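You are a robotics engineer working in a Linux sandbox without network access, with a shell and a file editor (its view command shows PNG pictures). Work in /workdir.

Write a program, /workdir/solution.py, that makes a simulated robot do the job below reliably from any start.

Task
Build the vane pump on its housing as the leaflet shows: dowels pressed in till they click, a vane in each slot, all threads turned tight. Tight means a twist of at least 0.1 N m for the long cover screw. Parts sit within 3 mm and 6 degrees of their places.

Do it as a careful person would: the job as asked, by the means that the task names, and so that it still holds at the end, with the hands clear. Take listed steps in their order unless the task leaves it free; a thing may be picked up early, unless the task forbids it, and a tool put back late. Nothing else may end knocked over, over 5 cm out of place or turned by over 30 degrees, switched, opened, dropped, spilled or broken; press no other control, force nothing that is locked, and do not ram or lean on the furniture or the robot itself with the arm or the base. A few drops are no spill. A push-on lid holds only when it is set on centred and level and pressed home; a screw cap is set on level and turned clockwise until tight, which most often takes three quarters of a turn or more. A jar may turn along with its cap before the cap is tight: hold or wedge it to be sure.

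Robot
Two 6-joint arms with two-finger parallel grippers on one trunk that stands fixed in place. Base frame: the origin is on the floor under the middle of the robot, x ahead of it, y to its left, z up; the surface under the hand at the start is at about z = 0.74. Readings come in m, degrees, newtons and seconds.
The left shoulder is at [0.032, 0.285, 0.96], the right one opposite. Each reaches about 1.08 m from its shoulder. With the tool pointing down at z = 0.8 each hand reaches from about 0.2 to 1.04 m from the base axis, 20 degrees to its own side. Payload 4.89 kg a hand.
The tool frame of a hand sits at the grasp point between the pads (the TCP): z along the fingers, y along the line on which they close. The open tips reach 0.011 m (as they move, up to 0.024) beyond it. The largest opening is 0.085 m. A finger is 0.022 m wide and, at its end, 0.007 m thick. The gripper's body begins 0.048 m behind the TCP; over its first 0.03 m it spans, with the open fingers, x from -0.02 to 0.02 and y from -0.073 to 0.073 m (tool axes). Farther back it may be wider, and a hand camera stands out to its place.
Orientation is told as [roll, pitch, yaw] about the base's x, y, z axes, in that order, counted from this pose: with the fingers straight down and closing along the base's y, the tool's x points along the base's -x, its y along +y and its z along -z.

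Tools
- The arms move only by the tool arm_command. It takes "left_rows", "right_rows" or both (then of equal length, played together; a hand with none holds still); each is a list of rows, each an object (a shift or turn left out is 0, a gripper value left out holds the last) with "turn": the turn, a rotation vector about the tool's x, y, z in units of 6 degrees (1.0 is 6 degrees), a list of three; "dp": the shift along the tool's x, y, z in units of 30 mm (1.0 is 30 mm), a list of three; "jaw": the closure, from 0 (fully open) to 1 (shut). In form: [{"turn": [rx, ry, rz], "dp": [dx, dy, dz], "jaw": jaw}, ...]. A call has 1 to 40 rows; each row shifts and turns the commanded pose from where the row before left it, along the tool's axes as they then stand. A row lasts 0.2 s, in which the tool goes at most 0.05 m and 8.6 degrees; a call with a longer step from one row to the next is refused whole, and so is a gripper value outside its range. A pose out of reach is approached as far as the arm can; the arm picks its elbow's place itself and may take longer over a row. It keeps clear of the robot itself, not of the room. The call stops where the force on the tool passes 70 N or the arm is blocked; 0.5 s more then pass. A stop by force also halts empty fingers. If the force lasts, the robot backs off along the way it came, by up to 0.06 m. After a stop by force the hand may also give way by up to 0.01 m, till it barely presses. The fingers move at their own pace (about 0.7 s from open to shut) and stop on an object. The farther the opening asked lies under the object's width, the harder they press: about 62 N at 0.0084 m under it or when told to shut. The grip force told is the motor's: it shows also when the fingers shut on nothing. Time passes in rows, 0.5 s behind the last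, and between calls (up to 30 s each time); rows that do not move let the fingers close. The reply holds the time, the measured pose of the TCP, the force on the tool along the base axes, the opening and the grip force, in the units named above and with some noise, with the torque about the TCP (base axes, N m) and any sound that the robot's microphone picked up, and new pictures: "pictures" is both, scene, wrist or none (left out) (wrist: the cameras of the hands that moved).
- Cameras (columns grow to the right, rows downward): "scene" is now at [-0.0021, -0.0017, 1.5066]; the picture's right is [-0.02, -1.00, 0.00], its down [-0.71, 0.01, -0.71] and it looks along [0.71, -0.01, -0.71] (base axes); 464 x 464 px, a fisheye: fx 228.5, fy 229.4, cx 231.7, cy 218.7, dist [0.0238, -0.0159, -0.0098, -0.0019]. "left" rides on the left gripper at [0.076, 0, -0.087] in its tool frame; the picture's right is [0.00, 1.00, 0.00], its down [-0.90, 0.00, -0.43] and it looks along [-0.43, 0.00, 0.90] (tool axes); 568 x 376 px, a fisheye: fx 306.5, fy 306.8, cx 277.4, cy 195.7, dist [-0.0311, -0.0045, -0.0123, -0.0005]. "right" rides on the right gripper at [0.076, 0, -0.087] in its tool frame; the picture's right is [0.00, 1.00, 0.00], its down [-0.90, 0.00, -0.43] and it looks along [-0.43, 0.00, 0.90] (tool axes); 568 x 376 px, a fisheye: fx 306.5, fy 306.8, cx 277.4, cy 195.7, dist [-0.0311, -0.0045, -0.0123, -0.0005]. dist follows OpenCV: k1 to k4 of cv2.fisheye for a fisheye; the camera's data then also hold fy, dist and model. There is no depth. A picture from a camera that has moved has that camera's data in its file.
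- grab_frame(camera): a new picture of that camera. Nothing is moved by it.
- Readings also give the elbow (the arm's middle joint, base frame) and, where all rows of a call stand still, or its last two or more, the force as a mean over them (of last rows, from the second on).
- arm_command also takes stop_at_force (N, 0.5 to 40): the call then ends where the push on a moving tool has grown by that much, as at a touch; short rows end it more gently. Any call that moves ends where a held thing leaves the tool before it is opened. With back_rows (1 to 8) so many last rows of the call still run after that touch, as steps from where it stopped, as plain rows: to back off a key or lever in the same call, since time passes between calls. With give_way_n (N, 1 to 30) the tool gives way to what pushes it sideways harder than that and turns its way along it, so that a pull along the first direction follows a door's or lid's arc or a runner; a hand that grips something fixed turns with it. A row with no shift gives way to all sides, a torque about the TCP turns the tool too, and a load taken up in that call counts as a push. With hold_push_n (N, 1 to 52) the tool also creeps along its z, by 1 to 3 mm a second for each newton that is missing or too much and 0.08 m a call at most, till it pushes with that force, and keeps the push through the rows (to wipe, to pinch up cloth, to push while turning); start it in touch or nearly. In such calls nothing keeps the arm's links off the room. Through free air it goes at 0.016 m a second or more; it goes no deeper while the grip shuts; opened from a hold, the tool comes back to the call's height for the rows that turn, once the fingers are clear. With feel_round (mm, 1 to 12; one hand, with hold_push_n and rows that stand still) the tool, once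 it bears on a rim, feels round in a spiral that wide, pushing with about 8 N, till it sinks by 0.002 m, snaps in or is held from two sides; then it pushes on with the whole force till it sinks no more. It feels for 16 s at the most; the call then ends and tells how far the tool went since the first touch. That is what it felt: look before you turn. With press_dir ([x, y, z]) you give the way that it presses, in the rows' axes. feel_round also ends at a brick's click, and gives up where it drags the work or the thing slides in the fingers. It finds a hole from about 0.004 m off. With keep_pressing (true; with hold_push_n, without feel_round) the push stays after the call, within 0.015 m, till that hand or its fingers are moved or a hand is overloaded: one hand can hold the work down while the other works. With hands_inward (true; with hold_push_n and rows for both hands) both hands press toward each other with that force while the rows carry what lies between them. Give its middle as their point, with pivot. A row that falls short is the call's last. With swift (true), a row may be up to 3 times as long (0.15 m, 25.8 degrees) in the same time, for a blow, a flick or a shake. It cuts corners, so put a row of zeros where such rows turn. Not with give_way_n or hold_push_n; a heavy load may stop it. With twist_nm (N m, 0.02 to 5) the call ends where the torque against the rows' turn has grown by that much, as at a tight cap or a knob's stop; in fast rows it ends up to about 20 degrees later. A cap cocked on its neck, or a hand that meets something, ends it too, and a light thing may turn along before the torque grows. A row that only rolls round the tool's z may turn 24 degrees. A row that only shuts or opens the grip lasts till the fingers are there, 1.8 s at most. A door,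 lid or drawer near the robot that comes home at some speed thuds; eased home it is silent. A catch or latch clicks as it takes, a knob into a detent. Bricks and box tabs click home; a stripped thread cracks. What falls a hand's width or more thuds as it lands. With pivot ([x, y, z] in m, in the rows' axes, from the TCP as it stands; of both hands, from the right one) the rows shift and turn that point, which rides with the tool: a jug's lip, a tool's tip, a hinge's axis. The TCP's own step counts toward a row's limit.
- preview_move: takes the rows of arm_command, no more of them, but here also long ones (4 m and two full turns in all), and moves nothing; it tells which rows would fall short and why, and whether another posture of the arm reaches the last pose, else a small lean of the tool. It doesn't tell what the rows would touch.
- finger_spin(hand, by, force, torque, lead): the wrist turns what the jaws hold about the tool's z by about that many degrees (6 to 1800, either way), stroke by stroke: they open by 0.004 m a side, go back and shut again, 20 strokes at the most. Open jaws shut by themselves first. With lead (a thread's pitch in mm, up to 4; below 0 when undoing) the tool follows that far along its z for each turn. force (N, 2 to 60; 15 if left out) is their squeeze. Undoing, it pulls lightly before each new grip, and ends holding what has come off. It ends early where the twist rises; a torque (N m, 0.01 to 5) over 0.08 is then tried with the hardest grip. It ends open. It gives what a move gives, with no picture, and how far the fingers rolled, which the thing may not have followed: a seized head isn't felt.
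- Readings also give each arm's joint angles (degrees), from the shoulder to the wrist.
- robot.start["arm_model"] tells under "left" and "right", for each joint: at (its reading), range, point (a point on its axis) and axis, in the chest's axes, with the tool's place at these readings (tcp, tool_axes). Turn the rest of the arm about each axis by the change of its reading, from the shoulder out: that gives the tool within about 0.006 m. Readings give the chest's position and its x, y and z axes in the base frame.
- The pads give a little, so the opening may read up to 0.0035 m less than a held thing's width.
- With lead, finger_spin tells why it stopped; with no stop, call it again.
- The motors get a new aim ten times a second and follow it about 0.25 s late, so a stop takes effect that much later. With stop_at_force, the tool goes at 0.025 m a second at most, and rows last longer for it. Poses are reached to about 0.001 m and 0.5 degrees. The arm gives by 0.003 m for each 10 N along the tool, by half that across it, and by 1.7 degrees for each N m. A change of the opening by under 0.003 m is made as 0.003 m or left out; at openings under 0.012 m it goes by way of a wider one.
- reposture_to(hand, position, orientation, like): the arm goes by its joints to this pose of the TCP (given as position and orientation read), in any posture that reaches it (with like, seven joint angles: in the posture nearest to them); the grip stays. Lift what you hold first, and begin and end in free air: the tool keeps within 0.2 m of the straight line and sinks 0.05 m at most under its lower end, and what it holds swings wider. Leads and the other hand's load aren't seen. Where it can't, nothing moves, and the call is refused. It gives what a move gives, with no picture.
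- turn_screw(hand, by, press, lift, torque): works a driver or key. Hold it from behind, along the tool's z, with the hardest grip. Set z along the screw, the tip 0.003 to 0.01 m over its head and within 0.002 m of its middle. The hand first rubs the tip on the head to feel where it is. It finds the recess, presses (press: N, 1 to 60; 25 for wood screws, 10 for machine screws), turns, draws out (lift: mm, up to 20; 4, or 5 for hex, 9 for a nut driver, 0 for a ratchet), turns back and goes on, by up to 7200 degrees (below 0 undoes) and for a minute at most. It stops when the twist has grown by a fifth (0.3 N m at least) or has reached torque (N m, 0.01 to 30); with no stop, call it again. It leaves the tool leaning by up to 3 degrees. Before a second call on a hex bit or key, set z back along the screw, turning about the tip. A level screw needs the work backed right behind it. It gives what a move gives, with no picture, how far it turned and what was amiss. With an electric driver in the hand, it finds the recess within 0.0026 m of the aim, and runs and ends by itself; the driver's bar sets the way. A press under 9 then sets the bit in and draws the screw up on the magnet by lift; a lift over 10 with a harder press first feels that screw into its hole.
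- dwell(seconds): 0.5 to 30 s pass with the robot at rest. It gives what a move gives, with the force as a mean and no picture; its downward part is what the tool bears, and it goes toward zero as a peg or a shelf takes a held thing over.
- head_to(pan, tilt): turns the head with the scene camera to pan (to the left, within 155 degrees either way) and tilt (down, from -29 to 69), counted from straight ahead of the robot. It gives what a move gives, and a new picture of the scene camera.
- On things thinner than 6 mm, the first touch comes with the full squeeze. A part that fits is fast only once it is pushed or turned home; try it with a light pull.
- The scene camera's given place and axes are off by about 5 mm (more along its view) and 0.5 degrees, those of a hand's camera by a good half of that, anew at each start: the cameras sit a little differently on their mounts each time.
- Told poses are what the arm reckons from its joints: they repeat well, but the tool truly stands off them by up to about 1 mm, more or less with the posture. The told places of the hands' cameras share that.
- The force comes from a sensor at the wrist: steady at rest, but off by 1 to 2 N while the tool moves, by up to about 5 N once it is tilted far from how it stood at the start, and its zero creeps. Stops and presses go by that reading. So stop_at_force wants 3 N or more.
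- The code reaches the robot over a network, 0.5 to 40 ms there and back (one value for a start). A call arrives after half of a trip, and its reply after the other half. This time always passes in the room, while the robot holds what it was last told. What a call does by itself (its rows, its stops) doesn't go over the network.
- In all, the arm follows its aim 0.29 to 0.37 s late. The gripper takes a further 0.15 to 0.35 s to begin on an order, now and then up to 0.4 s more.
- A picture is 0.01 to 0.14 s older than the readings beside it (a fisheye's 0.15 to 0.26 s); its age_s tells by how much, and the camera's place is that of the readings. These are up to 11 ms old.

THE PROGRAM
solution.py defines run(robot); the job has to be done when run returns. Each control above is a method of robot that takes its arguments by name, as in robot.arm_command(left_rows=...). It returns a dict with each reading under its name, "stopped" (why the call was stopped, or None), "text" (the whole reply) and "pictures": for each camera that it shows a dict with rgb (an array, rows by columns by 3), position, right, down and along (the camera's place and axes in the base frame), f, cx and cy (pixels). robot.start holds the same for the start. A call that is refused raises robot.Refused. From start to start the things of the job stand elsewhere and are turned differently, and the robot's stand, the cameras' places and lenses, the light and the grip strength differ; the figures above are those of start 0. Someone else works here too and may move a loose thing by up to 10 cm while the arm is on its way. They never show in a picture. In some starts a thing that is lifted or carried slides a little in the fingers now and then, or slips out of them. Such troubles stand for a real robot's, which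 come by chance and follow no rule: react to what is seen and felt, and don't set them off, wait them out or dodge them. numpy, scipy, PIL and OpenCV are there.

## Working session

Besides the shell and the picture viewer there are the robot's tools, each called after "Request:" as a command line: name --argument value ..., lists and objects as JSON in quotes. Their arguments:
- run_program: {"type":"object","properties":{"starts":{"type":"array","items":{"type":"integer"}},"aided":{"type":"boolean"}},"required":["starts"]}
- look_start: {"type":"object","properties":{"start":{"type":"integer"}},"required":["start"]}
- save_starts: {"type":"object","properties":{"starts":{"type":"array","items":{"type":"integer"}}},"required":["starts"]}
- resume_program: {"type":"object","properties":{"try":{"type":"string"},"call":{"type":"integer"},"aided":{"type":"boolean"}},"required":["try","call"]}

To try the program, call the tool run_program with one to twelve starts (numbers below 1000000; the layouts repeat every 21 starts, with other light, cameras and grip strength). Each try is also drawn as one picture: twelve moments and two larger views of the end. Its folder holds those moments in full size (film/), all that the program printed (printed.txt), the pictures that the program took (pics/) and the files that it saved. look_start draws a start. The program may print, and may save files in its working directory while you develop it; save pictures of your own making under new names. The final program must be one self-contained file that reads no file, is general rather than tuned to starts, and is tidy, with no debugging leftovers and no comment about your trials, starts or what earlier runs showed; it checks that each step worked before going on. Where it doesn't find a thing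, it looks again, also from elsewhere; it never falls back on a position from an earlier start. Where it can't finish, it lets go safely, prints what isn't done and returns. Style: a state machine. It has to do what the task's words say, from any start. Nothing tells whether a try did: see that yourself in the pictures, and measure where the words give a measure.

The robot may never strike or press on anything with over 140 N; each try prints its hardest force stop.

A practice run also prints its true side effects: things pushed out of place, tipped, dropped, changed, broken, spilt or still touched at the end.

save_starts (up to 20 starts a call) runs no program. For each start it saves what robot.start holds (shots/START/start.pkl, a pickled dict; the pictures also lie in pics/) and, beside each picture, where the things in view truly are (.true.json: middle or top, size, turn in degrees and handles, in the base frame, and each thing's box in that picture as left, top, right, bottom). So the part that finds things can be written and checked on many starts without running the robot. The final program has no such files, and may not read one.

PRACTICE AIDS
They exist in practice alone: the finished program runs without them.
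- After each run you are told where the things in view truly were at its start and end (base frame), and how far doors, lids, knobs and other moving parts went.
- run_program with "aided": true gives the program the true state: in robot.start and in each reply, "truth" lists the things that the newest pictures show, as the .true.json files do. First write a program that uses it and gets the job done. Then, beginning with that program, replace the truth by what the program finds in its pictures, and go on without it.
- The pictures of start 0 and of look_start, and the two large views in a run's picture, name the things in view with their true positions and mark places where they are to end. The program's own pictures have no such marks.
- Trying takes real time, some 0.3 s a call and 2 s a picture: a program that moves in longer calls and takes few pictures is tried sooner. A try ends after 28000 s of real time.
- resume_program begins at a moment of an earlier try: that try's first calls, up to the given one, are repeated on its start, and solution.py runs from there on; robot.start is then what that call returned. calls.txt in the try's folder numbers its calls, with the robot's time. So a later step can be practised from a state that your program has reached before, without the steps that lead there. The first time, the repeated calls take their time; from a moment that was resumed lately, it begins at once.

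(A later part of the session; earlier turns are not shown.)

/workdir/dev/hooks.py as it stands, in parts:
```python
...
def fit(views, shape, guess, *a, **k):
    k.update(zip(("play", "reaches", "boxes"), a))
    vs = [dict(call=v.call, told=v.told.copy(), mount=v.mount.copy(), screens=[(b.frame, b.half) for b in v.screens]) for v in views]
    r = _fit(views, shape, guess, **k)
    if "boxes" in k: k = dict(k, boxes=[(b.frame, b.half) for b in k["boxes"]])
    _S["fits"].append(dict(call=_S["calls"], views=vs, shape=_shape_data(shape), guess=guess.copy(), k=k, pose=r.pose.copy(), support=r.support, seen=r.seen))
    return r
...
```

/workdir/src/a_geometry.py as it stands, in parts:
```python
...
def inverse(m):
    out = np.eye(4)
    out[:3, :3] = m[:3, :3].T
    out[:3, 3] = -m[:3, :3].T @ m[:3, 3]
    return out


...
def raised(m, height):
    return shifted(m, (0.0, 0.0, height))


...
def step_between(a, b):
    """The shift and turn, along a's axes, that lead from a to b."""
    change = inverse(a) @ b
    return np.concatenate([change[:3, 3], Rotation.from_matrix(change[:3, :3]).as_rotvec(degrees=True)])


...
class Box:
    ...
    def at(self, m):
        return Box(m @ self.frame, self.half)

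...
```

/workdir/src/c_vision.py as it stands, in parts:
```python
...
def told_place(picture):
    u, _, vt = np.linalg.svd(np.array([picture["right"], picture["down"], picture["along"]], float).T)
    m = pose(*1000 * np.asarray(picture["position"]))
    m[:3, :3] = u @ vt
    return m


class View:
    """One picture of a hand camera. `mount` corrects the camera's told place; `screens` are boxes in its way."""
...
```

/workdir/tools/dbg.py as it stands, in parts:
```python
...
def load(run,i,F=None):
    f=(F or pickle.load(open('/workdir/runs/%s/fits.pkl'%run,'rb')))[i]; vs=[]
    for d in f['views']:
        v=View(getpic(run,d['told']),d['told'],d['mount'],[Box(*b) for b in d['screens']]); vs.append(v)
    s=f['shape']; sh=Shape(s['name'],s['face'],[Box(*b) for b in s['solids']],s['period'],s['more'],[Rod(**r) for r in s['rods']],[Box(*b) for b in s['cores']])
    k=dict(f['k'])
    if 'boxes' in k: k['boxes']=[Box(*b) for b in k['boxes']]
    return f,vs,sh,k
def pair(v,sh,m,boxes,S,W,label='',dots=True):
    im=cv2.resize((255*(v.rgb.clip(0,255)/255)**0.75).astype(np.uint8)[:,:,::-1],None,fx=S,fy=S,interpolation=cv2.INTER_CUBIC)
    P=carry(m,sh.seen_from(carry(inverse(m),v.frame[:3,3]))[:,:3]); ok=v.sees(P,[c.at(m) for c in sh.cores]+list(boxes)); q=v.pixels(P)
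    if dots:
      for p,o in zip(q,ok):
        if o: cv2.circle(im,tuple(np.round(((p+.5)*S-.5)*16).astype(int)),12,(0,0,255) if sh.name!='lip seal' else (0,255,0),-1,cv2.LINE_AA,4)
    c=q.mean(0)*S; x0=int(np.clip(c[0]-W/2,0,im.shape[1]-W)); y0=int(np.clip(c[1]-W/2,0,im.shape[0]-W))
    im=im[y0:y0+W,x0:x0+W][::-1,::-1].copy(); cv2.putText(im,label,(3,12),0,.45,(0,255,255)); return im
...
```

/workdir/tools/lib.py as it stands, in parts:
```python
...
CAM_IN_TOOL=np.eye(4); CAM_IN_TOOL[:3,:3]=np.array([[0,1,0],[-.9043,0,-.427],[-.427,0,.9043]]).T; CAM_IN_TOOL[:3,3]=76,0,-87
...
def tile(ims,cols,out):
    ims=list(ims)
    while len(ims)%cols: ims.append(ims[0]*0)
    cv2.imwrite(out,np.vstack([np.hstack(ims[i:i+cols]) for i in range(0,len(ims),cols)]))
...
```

```bash
cd /workdir; grep -E "rotor \[|locate rotor" runs/031_start[02468]/log.txt | awk '{s=$NF; if ($0 ~ /locate/) s=$(NF-2); if (s<0.75) print}' | cut -c1-170; grep -E "locate driver|gripped driver|in hand driver|!!" runs/031_start[2468]/log.txt | cut -c10-170; cd tools; python dbg.py 031_start0 133 134 139 140 W=420 C=2
```

```text
runs/031_start0/log.txt: 268 #77     in hand rotor [-0.12  0.06 -0.02  0.01 -0.08 -0.07] 0.80 0.38
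runs/031_start0/log.txt: 270 #78     in hand rotor [-0.15 -0.06 -0.03  0.01  0.05 -0.03] 0.84 0.38
runs/031_start2/log.txt: 348 #86     locate rotor (805.1 307.5 740.0 y18.1 l0.0) moved [ 0.58 -0.56  1.61] sup 0.67 seen 0.98
runs/031_start2/log.txt: 356 #89     in hand rotor [ 0.08 -0.1  -0.03  0.   -0.28  0.01] 0.69 0.39
runs/031_start2/log.txt: 358 #90     in hand rotor [-0.16 -0.05 -0.01  0.01 -0.05  0.04] 0.71 0.38
runs/031_start4/log.txt: 216 #63     locate rotor (882.9 280.2 740.0 y-1.2 l0.0) moved [ 0.54  0.24 -1.22] sup 0.65 seen 0.98
runs/031_start4/log.txt: 218 #64     locate rotor (883.4 280.2 740.0 y-0.8 l0.0) moved [ 0.42 -0.01  0.41] sup 0.69 seen 0.80
runs/031_start4/log.txt: 224 #66     in hand rotor [-0.04  0.   -0.04 -0.02  0.07  0.07] 0.74 0.40
runs/031_start4/log.txt: 226 #67     in hand rotor [-0.16 -0.07 -0.03  0.    0.01  0.04] 0.50 0.41
runs/031_start6/log.txt: 206 #63     in hand rotor [-0.36 -0.05  0.    0.01  0.   -0.06] 0.77 0.40
runs/031_start6/log.txt: 208 #64     in hand rotor [-0.32 -0.07 -0.01  0.01 -0.   -0.06] 0.77 0.40
runs/031_start8/log.txt: 247 #70     in hand rotor [ 0.18  0.08 -0.    0.01 -0.26 -0.06] 0.85 0.39
runs/031_start8/log.txt: 249 #71     in hand rotor [ 0.26  0.04 -0.03  0.02 -0.26 -0.08] 0.79 0.39
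start2/log.txt:  78 #32  !! move_housing: the housing has left the fingers
start2/log.txt: 297 #72  !! set_ring: the cam ring does not go in
start2/log.txt: 552 #145    locate driver's stand (850.1 -320.4 740.0 y-0.2 l0.0) moved [ 0.25  0.23 -0.22] sup 0.70 seen 0.50
start2/log.txt: 554 #146    locate driver (849.5 -322.0 746.1 y-1.4 l0.0) moved [-0.57 -1.55 -1.14] sup 0.91 seen 0.71
start2/log.txt: 557 #146    gripped driver opening 42.3 52.2 N off [-0.02 -0.    0.21 -0.    0.   -0.  ] F [0.4 1.  0.3]
start2/log.txt: 560 #148    in hand driver [ 0.17 -0.24  0.02 -0.3   0.13 -0.08] 0.77 1.00
start2/log.txt: 562 #149    in hand driver [ 0.18 -0.25 -0.   -0.3   0.04 -0.08] 0.73 1.00
start2/log.txt: 567 #151    in hand driver [-0.08 -0.18  0.   -0.26  0.42 -0.04] 0.85 1.00
start2/log.txt: 569 #152    in hand driver [-0.12 -0.18 -0.02 -0.25  0.4  -0.05] 0.76 1.00
start2/log.txt: 574 #153    in hand driver [-0.05 -0.18 -0.02 -0.24  0.43 -0.  ] 0.76 1.00
start2/log.txt: 574 #154    locate driver's stand (849.3 -320.1 740.0 y-0.0 l0.0) moved [-0.78  0.37  0.21] sup 0.88 seen 0.55
start4/log.txt: 412 #122    locate driver's stand (850.0 -320.7 740.0 y-0.2 l0.0) moved [-0.29 -0.77 -0.2 ] sup 0.63 seen 0.50
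start4/log.txt: 414 #123    locate driver (849.7 -321.6 746.1 y-0.6 l0.0) moved [-0.3  -0.95 -0.4 ] sup 0.77 seen 0.71
start4/log.txt: 419 #123    gripped driver opening 42.0 45.8 N off [-0.37  0.    0.31 -0.    0.   -0.  ] F [0.3 0.4 1.5]
start4/log.txt: 422 #125    in hand driver [ 0.26  0.13 -0.04 -0.13  0.21  0.02] 0.83 1.00
start4/log.txt: 424 #126    in hand driver [ 0.1   0.15 -0.04 -0.26  0.38 -0.04] 0.78 1.00
start4/log.txt: 429 #128    in hand driver [ 0.07  0.15 -0.03 -0.08  0.41  0.05] 0.82 1.00
start4/log.txt: 431 #129    in hand driver [ 0.06  0.17 -0.04 -0.23  0.39 -0.05] 0.80 1.00
start4/log.txt: 436 #130    in hand driver [-0.03  0.16 -0.04 -0.03  0.48  0.07] 0.79 1.00
start4/log.txt: 436 #131    locate driver's stand (850.0 -320.2 740.0 y-0.1 l0.0) moved [-0.01  0.42  0.11] sup 0.93 seen 0.54
start6/log.txt: 323 #104 !! set_cover: the cover is not where it was
start6/log.txt: 408 #126    locate driver's stand (900.1 -419.6 740.0 y0.1 l0.0) moved [-0.26 -0.44  0.05] sup 0.62 seen 0.50
start6/log.txt: 410 #127    locate driver (899.9 -419.4 746.0 y5.7 l0.0) moved [-0.18  0.23  5.68] sup 0.51 seen 0.71
start6/log.txt: 413 #127    gripped driver opening 44.3 58.7 N off [ 0.29 -0.    0.51 -0.    0.   -0.  ] F [-0.5 -0.7  0.5]
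start6/log.txt: 415 #127 !! tighten: the driver is not between the fingers
start6/log.txt: 444 #132    locate driver's stand (900.2 -420.4 740.0 y-0.2 l0.0) moved [ 0.1  -0.73 -0.3 ] sup 0.59 seen 0.51
start6/log.txt: 446 #133    locate driver (899.1 -420.4 746.1 y-0.0 l0.0) moved [-1.08 -0.02  0.21] sup 0.90 seen 0.71
start6/log.txt: 449 #133    gripped driver opening 42.1 58.0 N off [-0.22 -0.    0.01 -0.    0.1   0.  ] F [ 0.1 -0.5  0.3]
start6/log.txt: 452 #135    in hand driver [-0.18 -0.07 -0.08  0.16  0.19  0.02] 0.81 1.00
start6/log.txt: 454 #136    in hand driver [-0.21 -0.07 -0.07  0.11  0.19 -0.  ] 0.79 1.00
start6/log.txt: 460 #138    in hand driver [-0.22 -0.09 -0.08  0.02  0.24 -0.01] 0.83 1.00
start6/log.txt: 462 #139    in hand driver [-0.25 -0.05 -0.09  0.14  0.26  0.04] 0.82 1.00
start6/log.txt: 467 #140    in hand driver [-0.25 -0.01 -0.05  0.    0.27 -0.  ] 0.84 1.00
start6/log.txt: 467 #141    locate driver's stand (899.6 -419.9 740.0 y0.4 l0.0) moved [-0.59  0.5   0.68] sup 0.75 seen 0.54
start8/log.txt:  36 #14  !! calibrate: the left arm has no clear way
start8/log.txt: 422 #126    locate driver's stand (849.9 -469.8 740.0 y-0.1 l0.0) moved [ 1.1   0.16 -0.14] sup 0.70 seen 0.50
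start8/log.txt: 424 #127    locate driver (849.7 -471.6 746.0 y-1.3 l0.0) moved [-0.17 -1.74 -1.19] sup 0.76 seen 0.71
start8/log.txt: 428 #127    gripped driver opening 42.5 48.5 N off [ 0.32 -0.    0.21  0.    0.3   0.  ] F [-0.9 -1.   0.4]
start8/log.txt: 431 #129    in hand driver [ 0.01 -0.3  -0.01 -0.53  0.06 -0.17] 0.65 1.00
start8/log.txt: 433 #130    in hand driver [ 0.   -0.31 -0.02 -0.47  0.09 -0.15] 0.64 1.00
start8/log.txt: 438 #132    in hand driver [ 0.37 -0.24  0.01 -0.43 -0.15 -0.15] 0.74 1.00
start8/log.txt: 440 #133    in hand driver [ 0.39 -0.26  0.01 -0.48 -0.17 -0.18] 0.75 1.00
start8/log.txt: 445 #134    in hand driver [ 0.35 -0.26  0.01 -0.42  0.24 -0.12] 0.76 1.00
start8/log.txt: 445 #135    locate driver's stand (849.8 -470.0 740.0 y0.1 l0.0) moved [-0.09 -0.21  0.21] sup 0.75 seen 0.55
```

View /workdir/view/a.png

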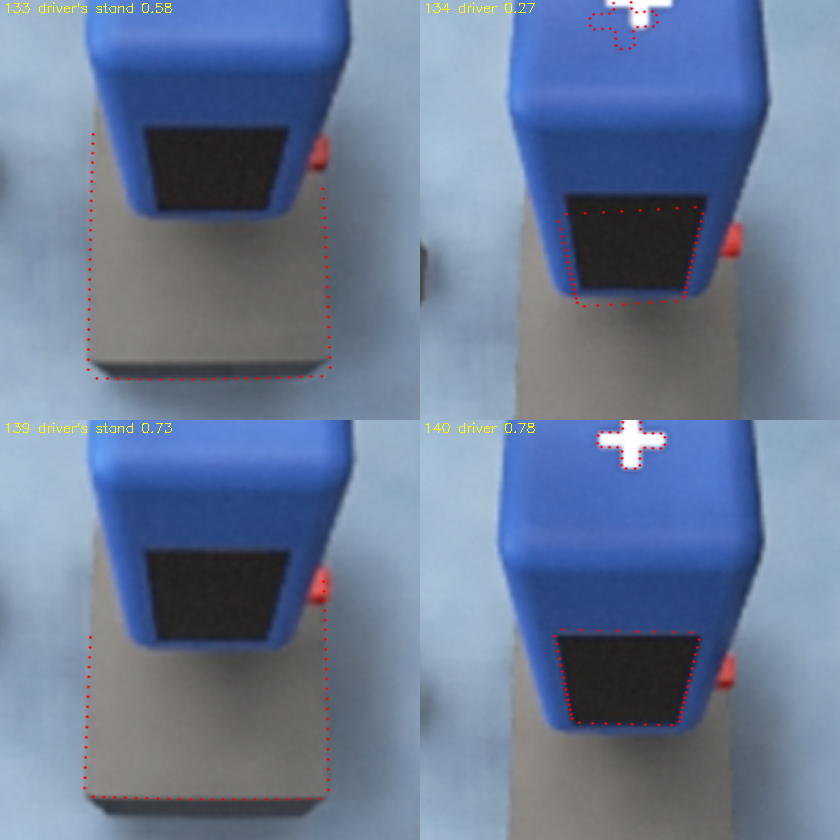

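```bash
cd /workdir; sed -n '/ 72 #/,/ 82 #/p' runs/031_start2/log.txt | cut -c1-260 | head -14; echo; sed -n '/== set_ring/,/== take_stock/p' runs/031_start2/log.txt | cut -c1-200 | head -50; echo; sed -n '/== set_dowel/,/== take_stock/p' runs/031_start7/log.txt | cut -c1-260 | head -16; grep -n "" runs/031_start7/calls.txt | sed -n 100,112p | cut -c1-200
```

```text
  72 #31     locate housing (735.9 170.9 740.0 y51.0 l0.0) moved [0.13 0.06 0.25] sup 0.72 seen 0.94
  74 #32     locate housing (736.1 171.2 739.8 y51.1 l0.0) moved [0.39 0.04 0.05] sup 0.78 seen 0.88
  75 #32     settle 0 miss 0.53 [-0.18 -0.54 -0.22 -0.1  -0.    0.17]
  77 #32     gripped housing opening 57.9 52.9 N off [-0.1  -0.    0.18 -0.   -0.    0.  ] F [ 1.9 -2.   0.1]
  78 #32        [arm_command] stopped in row 5 (left hand): the held thing left the tool; the commanded pose is now the measured one 
  78 #32  !! move_housing: the housing has left the fingers
  78 #32  == recover  t=158 cpu=39
  78 #32  == survey  t=158 cpu=39
 105 #32  == take_stock  t=192 cpu=39
 105 #32     housing: 0.62 of [0.62 0.2  0.2 ]
 105 #33     lip seal: 0.73 of [0.73 0.31 0.31]
 105 #34     port plate: 0.83 of [0.83 0.66 0.43]
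 105 #35     cam ring: 0.84 of [0.84 0.41 0.37]
 105 #36     rotor: 0.63 of [0.63 0.1  0.08]

 234 #67  == set_ring  t=457 cpu=71
 234 #67     plan left take (908.7 225.5 763.9 y49.8 l0.0) put (691.6 20.0 805.9 y-89.6 l0.0)
 236 #68     locate cam ring (910.2 226.6 740.1 y51.6 l0.0) moved [ 1.84 -0.41  1.76] sup 0.68 seen 1.00
 238 #69     locate cam ring (910.1 225.9 740.2 y50.3 l0.0) moved [-0.65 -0.38 -1.3 ] sup 0.72 seen 1.00
 239 #69     settle 0 miss 0.38 [-0.12  0.37 -0.03 -0.    0.1   0.16]
 241 #69     gripped cam ring opening 57.9 52.3 N off [-0.38  0.   -0.23 -0.    0.1   0.  ] F [-0.7 -0.3  0.4]
 244 #70     pump [-0.41  0.23  0.07] sup 0.92 seen 0.78
 244 #71     in hand cam ring [-0.51 -0.05 -0.13 -0.06 -0.28 -0.06] 0.76 0.91
 246 #72     in hand cam ring [-0.45 -0.05 -0.2  -0.05 -0.22 -0.11] 0.83 0.91
 249 #72     settle 2 miss 0.02 [-0.01 -0.02  0.7  -0.1  -0.    0.07]
 250 #72     over [-0.26 -0.12  6.5  -0.    0.4   0.03] F [-0.1 -1.2 -2. ] open 57.9
 252 #72     over [-0.24 -0.26  7.01 -0.8   0.6   0.64] F [ 0.5 -0.5 -2. ] open 57.9
 255 #72     settle 1 miss 0.33 [ 0.16 -0.13 -3.   -0.5   0.4   0.27]
 256 #72     over [-0.34 -0.92 33.5   0.    0.1  -0.17] F [-0.2 -0.8 -5. ] open 57.9
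 258 #72     over [-0.75 -1.1   7.92  1.    1.3   0.02] F [-0.7 -0.6 -0.1] open 57.9
 265 #72     settle 5 miss 0.33 [-0.11 -0.19 -1.3   0.1  -0.3   0.07]
 266 #72     over [ 1.01 -0.21 16.3  -0.2  -0.    0.03] F [-0.5  0.2 -4.9] open 57.9
 268 #72     over [ 0.24 -0.8   6.6   0.3  -0.1   0.13] F [-0.1 -0.7 -2.2] open 57.9
 275 #72     settle 5 miss 0.30 [ 0.26  0.2  -0.4   0.1  -0.   -0.13]
 276 #72     over [-1.01 -0.15  6.4  -0.1  -0.2   0.23] F [-1.6  0.4 -2.9] open 57.9
 278 #72     over [-0.72 -0.53  7.62 -0.5   1.5   0.24] F [-0.1 -2.2 -2.7] open 57.9
 282 #72     settle 2 miss 0.29 [ 0.04 -0.23 -3.2   0.1  -0.3  -0.13]
 283 #72     over [-0.36 -1.02  6.4   0.   -0.1   0.13] F [ 1.1 -0.5 -5.1] open 57.9
 285 #72     over [-0.36 -0.88  6.7   0.8  -0.1  -0.57] F [-3.1 -0.1 -2.2] open 57.9
 287 #72     settle 0 miss 0.29 [ 0.02 -0.29 -0.7  -0.    0.    0.47]
 288 #72     over [ 1.00e-02  5.80e-01  1.83e+01  0.00e+00  0.00e+00 -2.70e-01] F [-1.3 -0.5 -4.4] open 57.9
 290 #72     over [-0.15 -0.43  6.3   0.2  -0.1  -0.57] F [-1.  -1.  -2.9] open 57.9
 292 #72     settle 0 miss 0.16 [ 0.02  0.19 -0.3   0.1  -0.2   0.27]
 293 #72     over [-0.75 -0.21  6.1  -0.   -0.1  -0.27] F [-1.2  0.2 -2. ] open 57.9
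 295 #72     over [-0.62 -0.47  7.6   0.8  -1.6  -0.16] F [-1.2  2.3 -1.9] open 57.9
 297 #72  !! set_ring: the cam ring does not go in
 297 #72  == recover  t=591 cpu=72
 301 #72  == survey  t=603 cpu=72
 328 #72  == take_stock  t=637 cpu=72
 328 #79  == set_ring  t=637 cpu=97
 328 #79     plan left take (739.6 160.3 763.9 y-0.4 l0.0) put (691.2 19.1 805.9 y-89.4 l0.0)
 330 #80     locate cam ring (741.0 159.8 740.1 y-0.5 l0.0) moved [ 1.47 -0.42 -0.11] sup 0.80 seen 1.00
 332 #81     locate cam ring (741.2 159.7 740.2 y-0.4 l0.0) moved [ 0.15 -0.18  0.14] sup 0.82 seen 1.00
 333 #81     settle 0 miss 0.43 [ 0.39  0.24 -0.33  0.1   0.    0.43]
 335 #81     gripped cam ring opening 57.9 52.9 N off [-0.01  0.   -0.33  0.    0.    0.  ] F [-0.9 -1.1  0.3]
 338 #82     pump [-1.17  0.24 -0.13] sup 0.87 seen 0.85
 338 #83     in hand cam ring [-0.15 -0.01 -0.14  0.01 -0.35 -0.07] 0.72 0.91
 340 #84     in hand cam ring [-0.1  -0.03 -0.16 -0.02 -0.35  0.03] 0.78 0.91
 341 #84     settle 0 miss 0.13 [-0.07  0.07 -0.1  -0.1  -0.   -0.23]
 342 #84     over [ 0.01 -0.03  0.    0.   -0.1   0.23] F [ 0.2 -0.8 -2.6] open 57.9
 346 #85     pump [ 0.2   0.01 -0.02] sup 0.82 seen 0.83
 346 #85  == set_rotor  t=692 cpu=98
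 346 #85     plan left take (804.4 307.8 804.9 y-3.6 l0.0) put (691.4 20.1 827.9 y-49.5 l0.0)
 348 #86     locate rotor (805.1 307.5 740.0 y18.1 l0.0) moved [ 0.58 -0.56  1.61] sup 0.67 seen 0.98
 350 #87     locate rotor (805.1 307.8 740.0 y17.6 l0.0) moved [ 0.13  0.35 -0.43] sup 0.80 seen 0.80

 116 #40  == set_dowel  t=232 cpu=39
 116 #40     plan left take (919.1 223.5 792.6 y-10.0 l0.0) put (756.7 -15.4 807.6 y-24.9 l0.0)
 118 #41     locate dowel rack (919.4 269.7 740.2 y89.9 l0.0) moved [ 0.18 -0.3  -0.15] sup 0.99 seen 1.00
 120 #42     locate dowel (919.4 223.5 753.0 y89.9 l0.0) moved [-0.27 -0.17  0.  ] sup 0.83 seen 0.86
 121 #42     settle 0 miss 0.60 [ 0.6  -0.06 -0.42 -0.2   0.   -0.05]
 123 #42     gripped dowel opening 8.1 45.3 N off [ 0.    0.   -0.52 -0.    0.1  -0.  ] F [-0.3 -0.1  0.7]
 125 #42        [arm_command] stopped in row 10 (left hand): the held thing left the tool; the commanded pose is now the measured one 
 125 #42  !! set_dowel: the dowel has left the fingers
 125 #42  == recover  t=248 cpu=39
 125 #42  == survey  t=248 cpu=39
 152 #42  == take_stock  t=284 cpu=39
 152 #50  == set_dowel  t=284 cpu=64
 152 #50     plan right take (772.8 -63.9 873.3 y15.2 l0.3) put (755.9 -16.3 807.6 y15.0 l0.0)
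 154 #50     ?? MOVED dowel by [  24.   29. -113.] at [0.797, -0.035, 0.744] yaw -14.0 tilt 90
 154 #51     locate dowel (772.9 -63.7 833.7 y75.2 l0.0) moved [0. 0. 0.] sup 0.00 seen 1.00
 154 #51  !! set_dowel: the dowel is not where it was
100:100 200.4 s arm_command
101:101 202.6 s arm_command
102:102 204.3 s arm_command
103:103 204.4 s grab_frame
104:104 206.2 s arm_command
105:105 208.1 s arm_command
106:106 211.0 s arm_command
107:107 212.5 s arm_command
108:108 214.0 s arm_command
109:109 216.0 s arm_command
110:110 217.9 s arm_command
111:111 220.2 s arm_command
112:112 223.6 s arm_command
```

```bash
cd /workdir; sed -n '/== tighten/,$p' runs/031_start4/log.txt | cut -c1-200 | grep -E "turn_screw|over"; cat tools/t13.py | head -50; sed -n '/== calibrate/,$p' runs/031_start5/log.txt | cut -c1-150 | sed -n 12,36p
```

```text
 426 #126       [turn_screw] the twist has grown heard: click | turned: 0.0
 426 #126    over [ 0.1  -0.44 -2.19 -0.6  -0.11  0.98] F [-0.2  1.4 -5. ] open 42.0
 433 #129       [turn_screw] the twist has grown heard: click | turned: 0.0
 433 #129    over [-0.19 -0.47 -2.4  -0.09 -0.5   1.35] F [-0.3  0.2 -5.1] open 42.0
 443 #131    over [ 0.51 -0.42  0.4  -0.1  -0.    0.4 ] F [-0.2  0.1  3.4] open 42.0
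from lib import *
import json
NAMES={'vane pump housing':HOUSING,'lip seal':SEAL,'bronze port plate':PLATE,'cam ring':RING,'slotted rotor':ROTOR,'vane pump cover':COVER}
def layout(n):
    T={}
    for f in glob.glob('../shots/%d/pics/*.true.json'%n):
        for t in json.load(open(f))['things']: T.setdefault(t['name'],{})[tuple(t['centre'])]=t
    return T
if __name__=='__main__':
  for n in range(20):
    T=layout(n); s=''
    for nm,sh in NAMES.items():
        if nm not in T: s+=' %s ?'%sh.name; continue
        t=list(T[nm].values())[0]; m=pose(t['centre'][0]*1000,t['centre'][1]*1000,740,t['yaw'])
        best=min([c for side in(1,-1) for g,c in HOLDS[sh].grips() if c<60 and Posture.of(side,m@g).possible and Posture.of(side,raised(m@g,60)).possible] or [99])
        s+=' %s(%d,%d,%d)%s'%(sh.name.split()[-1][:4],m[0,3],m[1,3],wrapped(t['yaw'],180),'*%d'%best if best else '')
    l=[t for k in T if 'leaflet' in k for t in T[k].values()]
    print(n,s,[(t['centre'][:2],t['yaw']) for t in l])
  print(l)
  71 #30     right mount [-3.23  1.32  4.84  0.09  0.01 -0.46] level -0.63 (772.0 -159.8 740.0 y86.8 l0.1) support 0.93
  71 #30        [0.16 0.19] [-0.13  0.09] [ 0.14 -0.02] [-0.05 -0.  ] [-0.07 -0.01] [-0.21 -0.06] [0.08 0.04] [ 0.04 -0.13]
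  71 #30     housing (984.9 11.2 740.0 y84.0 l0.0)
  71 #30     lip seal (1084.1 277.0 740.0 y-0.0 l0.0)
  71 #30     port plate (805.3 267.4 740.0 y161.7 l0.0)
  71 #30     cam ring (851.5 24.2 740.0 y102.4 l0.0)
  71 #30     rotor (754.8 7.0 740.0 y52.5 l0.0)
  71 #30     cover (772.2 -159.6 740.0 y86.9 l0.0)
  71 #30     dowel rack (919.9 270.9 740.0 y91.2 l0.0)
  71 #30     vane rack (909.3 -220.2 740.0 y90.0 l0.0)
  71 #30     screw rack (919.1 -349.1 740.0 y90.0 l0.0)
  71 #30     driver's stand (899.7 -469.3 740.0 y0.0 l0.0)
  71 #30  == move_housing  t=143 cpu=37
  71 #30     spots []
  74 #31     locate rotor (756.1 6.6 740.0 y54.9 l0.0) moved [ 0.48 -1.3   2.39] sup 0.92 seen 0.98
  76 #32     locate rotor (756.1 6.4 740.0 y55.0 l0.0) moved [-0.2  -0.06  0.08] sup 0.93 seen 0.78
  76 #32     settle 0 miss 0.10 [-0.07  0.15  0.52  0.2   0.    0.17]
  78 #32     gripped rotor opening 11.5 49.5 N off [0.05 0.   0.62 0.   0.   0.  ] F [0.1 0.3 0.7]
  83 #32  == move_housing  t=173 cpu=38
  83 #32     spots []
  86 #33     locate rotor (739.7 -0.6 740.0 y45.0 l0.0) moved [-0.69 -0.23  0.04] sup 0.91 seen 0.99
  88 #34     locate rotor (739.7 -0.6 740.0 y45.0 l0.0) moved [ 0.05  0.05 -0.02] sup 0.93 seen 0.78
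  89 #34     settle 0 miss 0.31 [-0.06 -0.16 -0.28  0.3  -0.1   0.02]
  91 #34     gripped rotor opening 11.5 50.8 N off [ 0.08  0.   -0.38  0.   -0.1   0.  ] F [-0.3  0.1  0.3]
  96 #34  == move_housing  t=200 cpu=39
```

```bash
cd /workdir; ls dev; cat > solution.py <<'E'
def run(robot):
    print({k: robot.start[k] for k in ("time", "left_position", "left_orientation", "left_contact_force", "left_opening")})
    r = robot.grab_frame(camera="left")
    print([t for t in r["truth"] if "ring" in t["name"] or "housing" in t["name"]])
    robot.arm_command(left_rows=[{"dp": [0, 0, -0.5]}] * 4 + [{}] * 2)
    r = robot.grab_frame(camera="left")
    print(r["left_position"], [t for t in r["truth"] if "ring" in t["name"] or "housing" in t["name"]])
E
```

```text
base.py
hooks.py
x0.py
x1.py
x2.py
x3.py
x4.py
```

Request:
resume_program --try "031_start2" --call 250 --aided true

```text
start 2: the program crashed; ended at 490 s after 3 calls; force stops 1, the hardest at 70 N; side effects: vp ring is still touched; picture: runs/032_start2/film.png
truly, at the start (base frame, m): vane pump housing middle [0.736, 0.171, 0.757], turned -129.0 degrees; lip seal middle [0.932, 0.435, 0.744], turned -51.0 degrees; bronze port plate middle [0.749, 0.419, 0.744], turned -26.0 degrees; cam ring middle [0.91, 0.226, 0.75], turned 51.0 degrees; slotted rotor middle [0.805, 0.308, 0.765], turned 17.0 degrees; carbon vane middle [0.84, -0.03, 0.754], turned 0.0 degrees; carbon vane middle [0.84, -0.07, 0.754], turned 0.0 degrees; carbon vane middle [0.84, -0.11, 0.754], turned 0.0 degrees; carbon vane middle [0.88, -0.03, 0.754], turned 0.0 degrees; carbon vane middle [0.88, -0.07, 0.754], turned 0.0 degrees; carbon vane middle [0.88, -0.11, 0.754], turned 0.0 degrees; vane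 pump cover middle [0.683, -0.135, 0.752], turned -85.0 degrees; stepped dowel middle [0.87, 0.408, 0.776], turned -90.0 degrees; stepped dowel middle [0.87, 0.374, 0.776], turned -90.0 degrees; long cover screw middle [0.87, -0.18, 0.768], turned -90.0 degrees; long cover screw middle [0.87, -0.22, 0.768], turned -90.0 degrees
truly, at the end (base frame, m): vane pump housing middle [0.692, 0.02, 0.757], turned 91.0 degrees; bronze port plate middle [0.692, 0.02, 0.778], turned -89.0 degrees; cam ring middle [0.692, 0.019, 0.852], turned -89.0 degrees; slotted rotor middle [0.805, 0.308, 0.765], turned 17.0 degrees; carbon vane middle [0.84, -0.03, 0.754], turned 0.0 degrees; carbon vane middle [0.84, -0.07, 0.754], turned 0.0 degrees; carbon vane middle [0.84, -0.11, 0.754], turned 0.0 degrees; carbon vane middle [0.88, -0.03, 0.754], turned 0.0 degrees; carbon vane middle [0.88, -0.07, 0.754], turned 0.0 degrees; carbon vane middle [0.88, -0.11, 0.754], turned 0.0 degrees; vane pump cover middle [0.683, -0.135, 0.752], turned -85.0 degrees; stepped dowel middle [0.707, 0.054, 0.787], turned -122.0 degrees; stepped dowel middle [0.676, -0.014, 0.787], turned -120.0 degrees; electric cross screwdriver middle [0.85, -0.321, 0.899], turned 0.0 degrees; way bar (green end pushed in: it drives in; red: o middle [0.85, -0.326, 0.848], slid to 0.005 (shut -0.005, open 0.005); vane pump leaflet middle [1.129, -0.005, 0.873], turned -80.0 degrees
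truly, parts that move: way bar (green end pushed in: it drives in; red: o slides from -5 (shut) to 5 (open) mm: 5 at the start, 5 to 5 on the way, 5 at the end
{'time': 487.7, 'left_position': [0.6917, 0.02, 0.8122], 'left_orientation': [0.0, 0.5, -89.5], 'left_contact_force': [-0.1, -1.2, -2.0], 'left_opening': 0.0579}
[{'name': 'vane pump housing', 'centre': [0.692, 0.02, 0.757], 'size': [0.13, 0.08, 0.034], 'yaw': 91.0, 'tilt': 0, 'foot_top_z': [0.74, 0.774]}, {'name': 'cam ring', 'centre': [0.692, 0.02, 0.792], 'size': [0.092, 0.058, 0.02], 'yaw': -89.0, 'tilt': 0, 'foot_top_z': [0.782, 0.803]}]
Traceback (most recent call last):
  File "solution.py", line 7, in run
    print(r["left_position"], [t for t in r["truth"] if "ring" in t["name"] or "housing" in t["name"]])
          ~^^^^^^^^^^^^^^^^^
KeyError: 'left_position'
```

```bash
cd /workdir; ls runs/032_start2/pics | head; sed -n 244,252p runs/031_start2/calls.txt; cd tools; cat > t21.py <<'E'
from dbg import *
import json
f,vs,sh,k=load('031_start2',72); v0=vs[0]
tool0=v0.told@inverse(CAM_IN_TOOL); rel=inverse(v0.told)@f['guess']
ims=[]
for fn in sorted(glob.glob('/workdir/runs/032_start2/pics/*left.json')):
    p=json.load(open(fn)); p['rgb']=cv2.imread(fn[:-5]+'.png')[:,:,::-1].copy()
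    told=told_place(p); v=View(p,told,v0.mount,[b.at(told@inverse(v0.told)) for b in v0.screens]); g=told@rel
    for dz in range(0,-11,-1):
        m=fit([v],sh,raised(g,dz),play=(1,.3,1,.3,1,.3),reaches=(3,2,1.5),pivot=k['pivot']); print(dz,np.round(step_between(g,m.pose),2),round(m.support,2))
    ims.append(pair(v,sh,g,(),2,500)); ims.append(pair(v,sh,raised(g,-6.3),(),2,500))
tile(ims,2,'/workdir/view/a.png')
E
python t21.py
```

```text
285_left.json
285_left.png
287_left.json
287_left.png
244 475.9 s grab_frame
245 477.8 s arm_command
246 477.8 s grab_frame
247 479.6 s arm_command
248 481.4 s arm_command
249 483.3 s arm_command
250 487.7 s arm_command
251 489.9 s arm_command
252 492.1 s arm_command
0 [ 0.03 -0.01  0.01 -0.01 -0.51  0.01] 0.17
-1 [-0.36  0.08 -1.26 -0.02 -0.44 -0.  ] 0.15
-2 [-0.27 -0.13 -3.33 -0.   -0.04  0.02] 0.33
-3 [ 0.47 -0.05 -5.26  0.06 -0.11 -0.02] 0.73
-4 [ 0.62 -0.02 -5.47  0.06 -0.24 -0.06] 0.74
-5 [ 0.72 -0.04 -5.63  0.06 -0.33 -0.06] 0.75
-6 [ 0.85 -0.03 -5.82  0.07 -0.48 -0.07] 0.75
-7 [ 0.72 -0.   -6.19  0.04 -0.09 -0.  ] 0.74
-8 [ 0.84 -0.   -6.36  0.03 -0.19  0.  ] 0.73
-9 [ 0.93 -0.03 -6.53  0.04 -0.27 -0.  ] 0.66
-10 [-4.000e-02  1.000e-02 -1.033e+01 -0.000e+00  3.000e-01  0.000e+00] 0.1
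0 [-0.36  0.01  0.18 -0.03 -1.09  0.01] 0.16
-1 [-0.42  0.02 -1.07  0.   -0.76 -0.02] 0.16
-2 [-0.29 -0.02 -3.46 -0.    0.02  0.02] 0.33
-3 [ 0.36 -0.07 -5.16 -0.02 -0.04  0.01] 0.68
-4 [ 0.5  -0.07 -5.38  0.01 -0.18 -0.03] 0.7
-5 [ 0.57 -0.03 -5.72  0.03 -0.11  0.03] 0.73
-6 [ 0.66 -0.02 -5.88  0.03 -0.17  0.02] 0.78
-7 [ 0.71 -0.01 -6.1   0.02 -0.14 -0.  ] 0.77
-8 [ 0.75  0.   -6.28  0.03 -0.12 -0.01] 0.74
-9 [ 0.84 -0.01 -6.41  0.02 -0.21 -0.02] 0.69
-10 [-4.200e-01  3.000e-02 -1.007e+01 -1.000e-02  1.600e-01 -1.000e-02] 0.05
```

```bash
cd /workdir; grep -nE "\?\? MOVED|== set_cover|!!|== set_vane|== set_rotor" runs/031_start6/log.txt | cut -c1-170; grep -hE "\?\?" runs/031_start[0248]/log.txt | grep -v "HELD vane" | cut -c1-150; tail -3 runs/031_start6/printed.txt; cat tools/t7.py | head -40
```

```text
134: 196 #59  == set_rotor  t=395 cpu=41
147: 216 #66  == set_vane  t=426 cpu=42
159: 236 #72  == set_vane  t=462 cpu=42
173: 252 #78  == set_vane  t=487 cpu=42
185: 268 #84  == set_vane  t=512 cpu=43
197: 284 #90  == set_vane  t=537 cpu=43
209: 302 #96  == set_vane  t=566 cpu=44
221: 319 #102 == set_cover  t=598 cpu=44
224: 323 #103    ?? MOVED cover by [-5. 78.  0.] at [0.817, -0.243, 0.752] yaw 179.0 tilt 0
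226: 323 #104 !! set_cover: the cover is not where it was
242: 350 #109 == set_cover  t=641 cpu=63
282: 415 #127 !! tighten: the driver is not between the fingers
 155 #49     ?? MOVED lip seal by [-0.  0.  8.] at [0.661, -0.089, 0.778] yaw 133.0 tilt 2
 458 #131    ?? HELD screw off(tool) [0.  0.4 0.3] tilt 2 dyaw -0
 147 #49     ?? MOVED lip seal by [0. 0. 7.] at [0.692, 0.021, 0.777] yaw -65.0 tilt 4
set_cover: the cover is not where it was
tighten: the driver is not between the fingers
The pump is built.
import lib
from lib import *
from t2 import truths
for s in map(int,sys.argv[1:]):
    vs=[loadview('/workdir/runs/008_start%d/sv%d.pkl'%(s,i)) for i in range(8)]
    T=truths(vs); L=[]; lib.trace=L.append
    t0=time.time(); F=recognise([vs[:4],vs[4:]],LOOSE+RACKS)
    D=find_stand(vs)[STAND]; print("   ",L.pop(),"err",np.round(D[:2,3]-T["screw rack"][:2,3]-(-20,-120)),yaw_of(D))
    print(s,'%.0fs'%(time.time()-t0),'err',[int(apart(m,T[sh.name])) for sh,m in F.items()],' '.join(l.split(':')[1].replace(' of ','').replace('0.','.') for l in L))
    b=Bench(); b.things=[Thing(sh,m) for sh,m in F.items()]; b.chart([vs[:4],vs[4:]])
    im=np.dstack([b.top>0,b.room==0,b.room==0]).astype(np.uint8)*200; cv2.imwrite('/tmp/chart%d.png'%s,im[::-1,::-1])
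```

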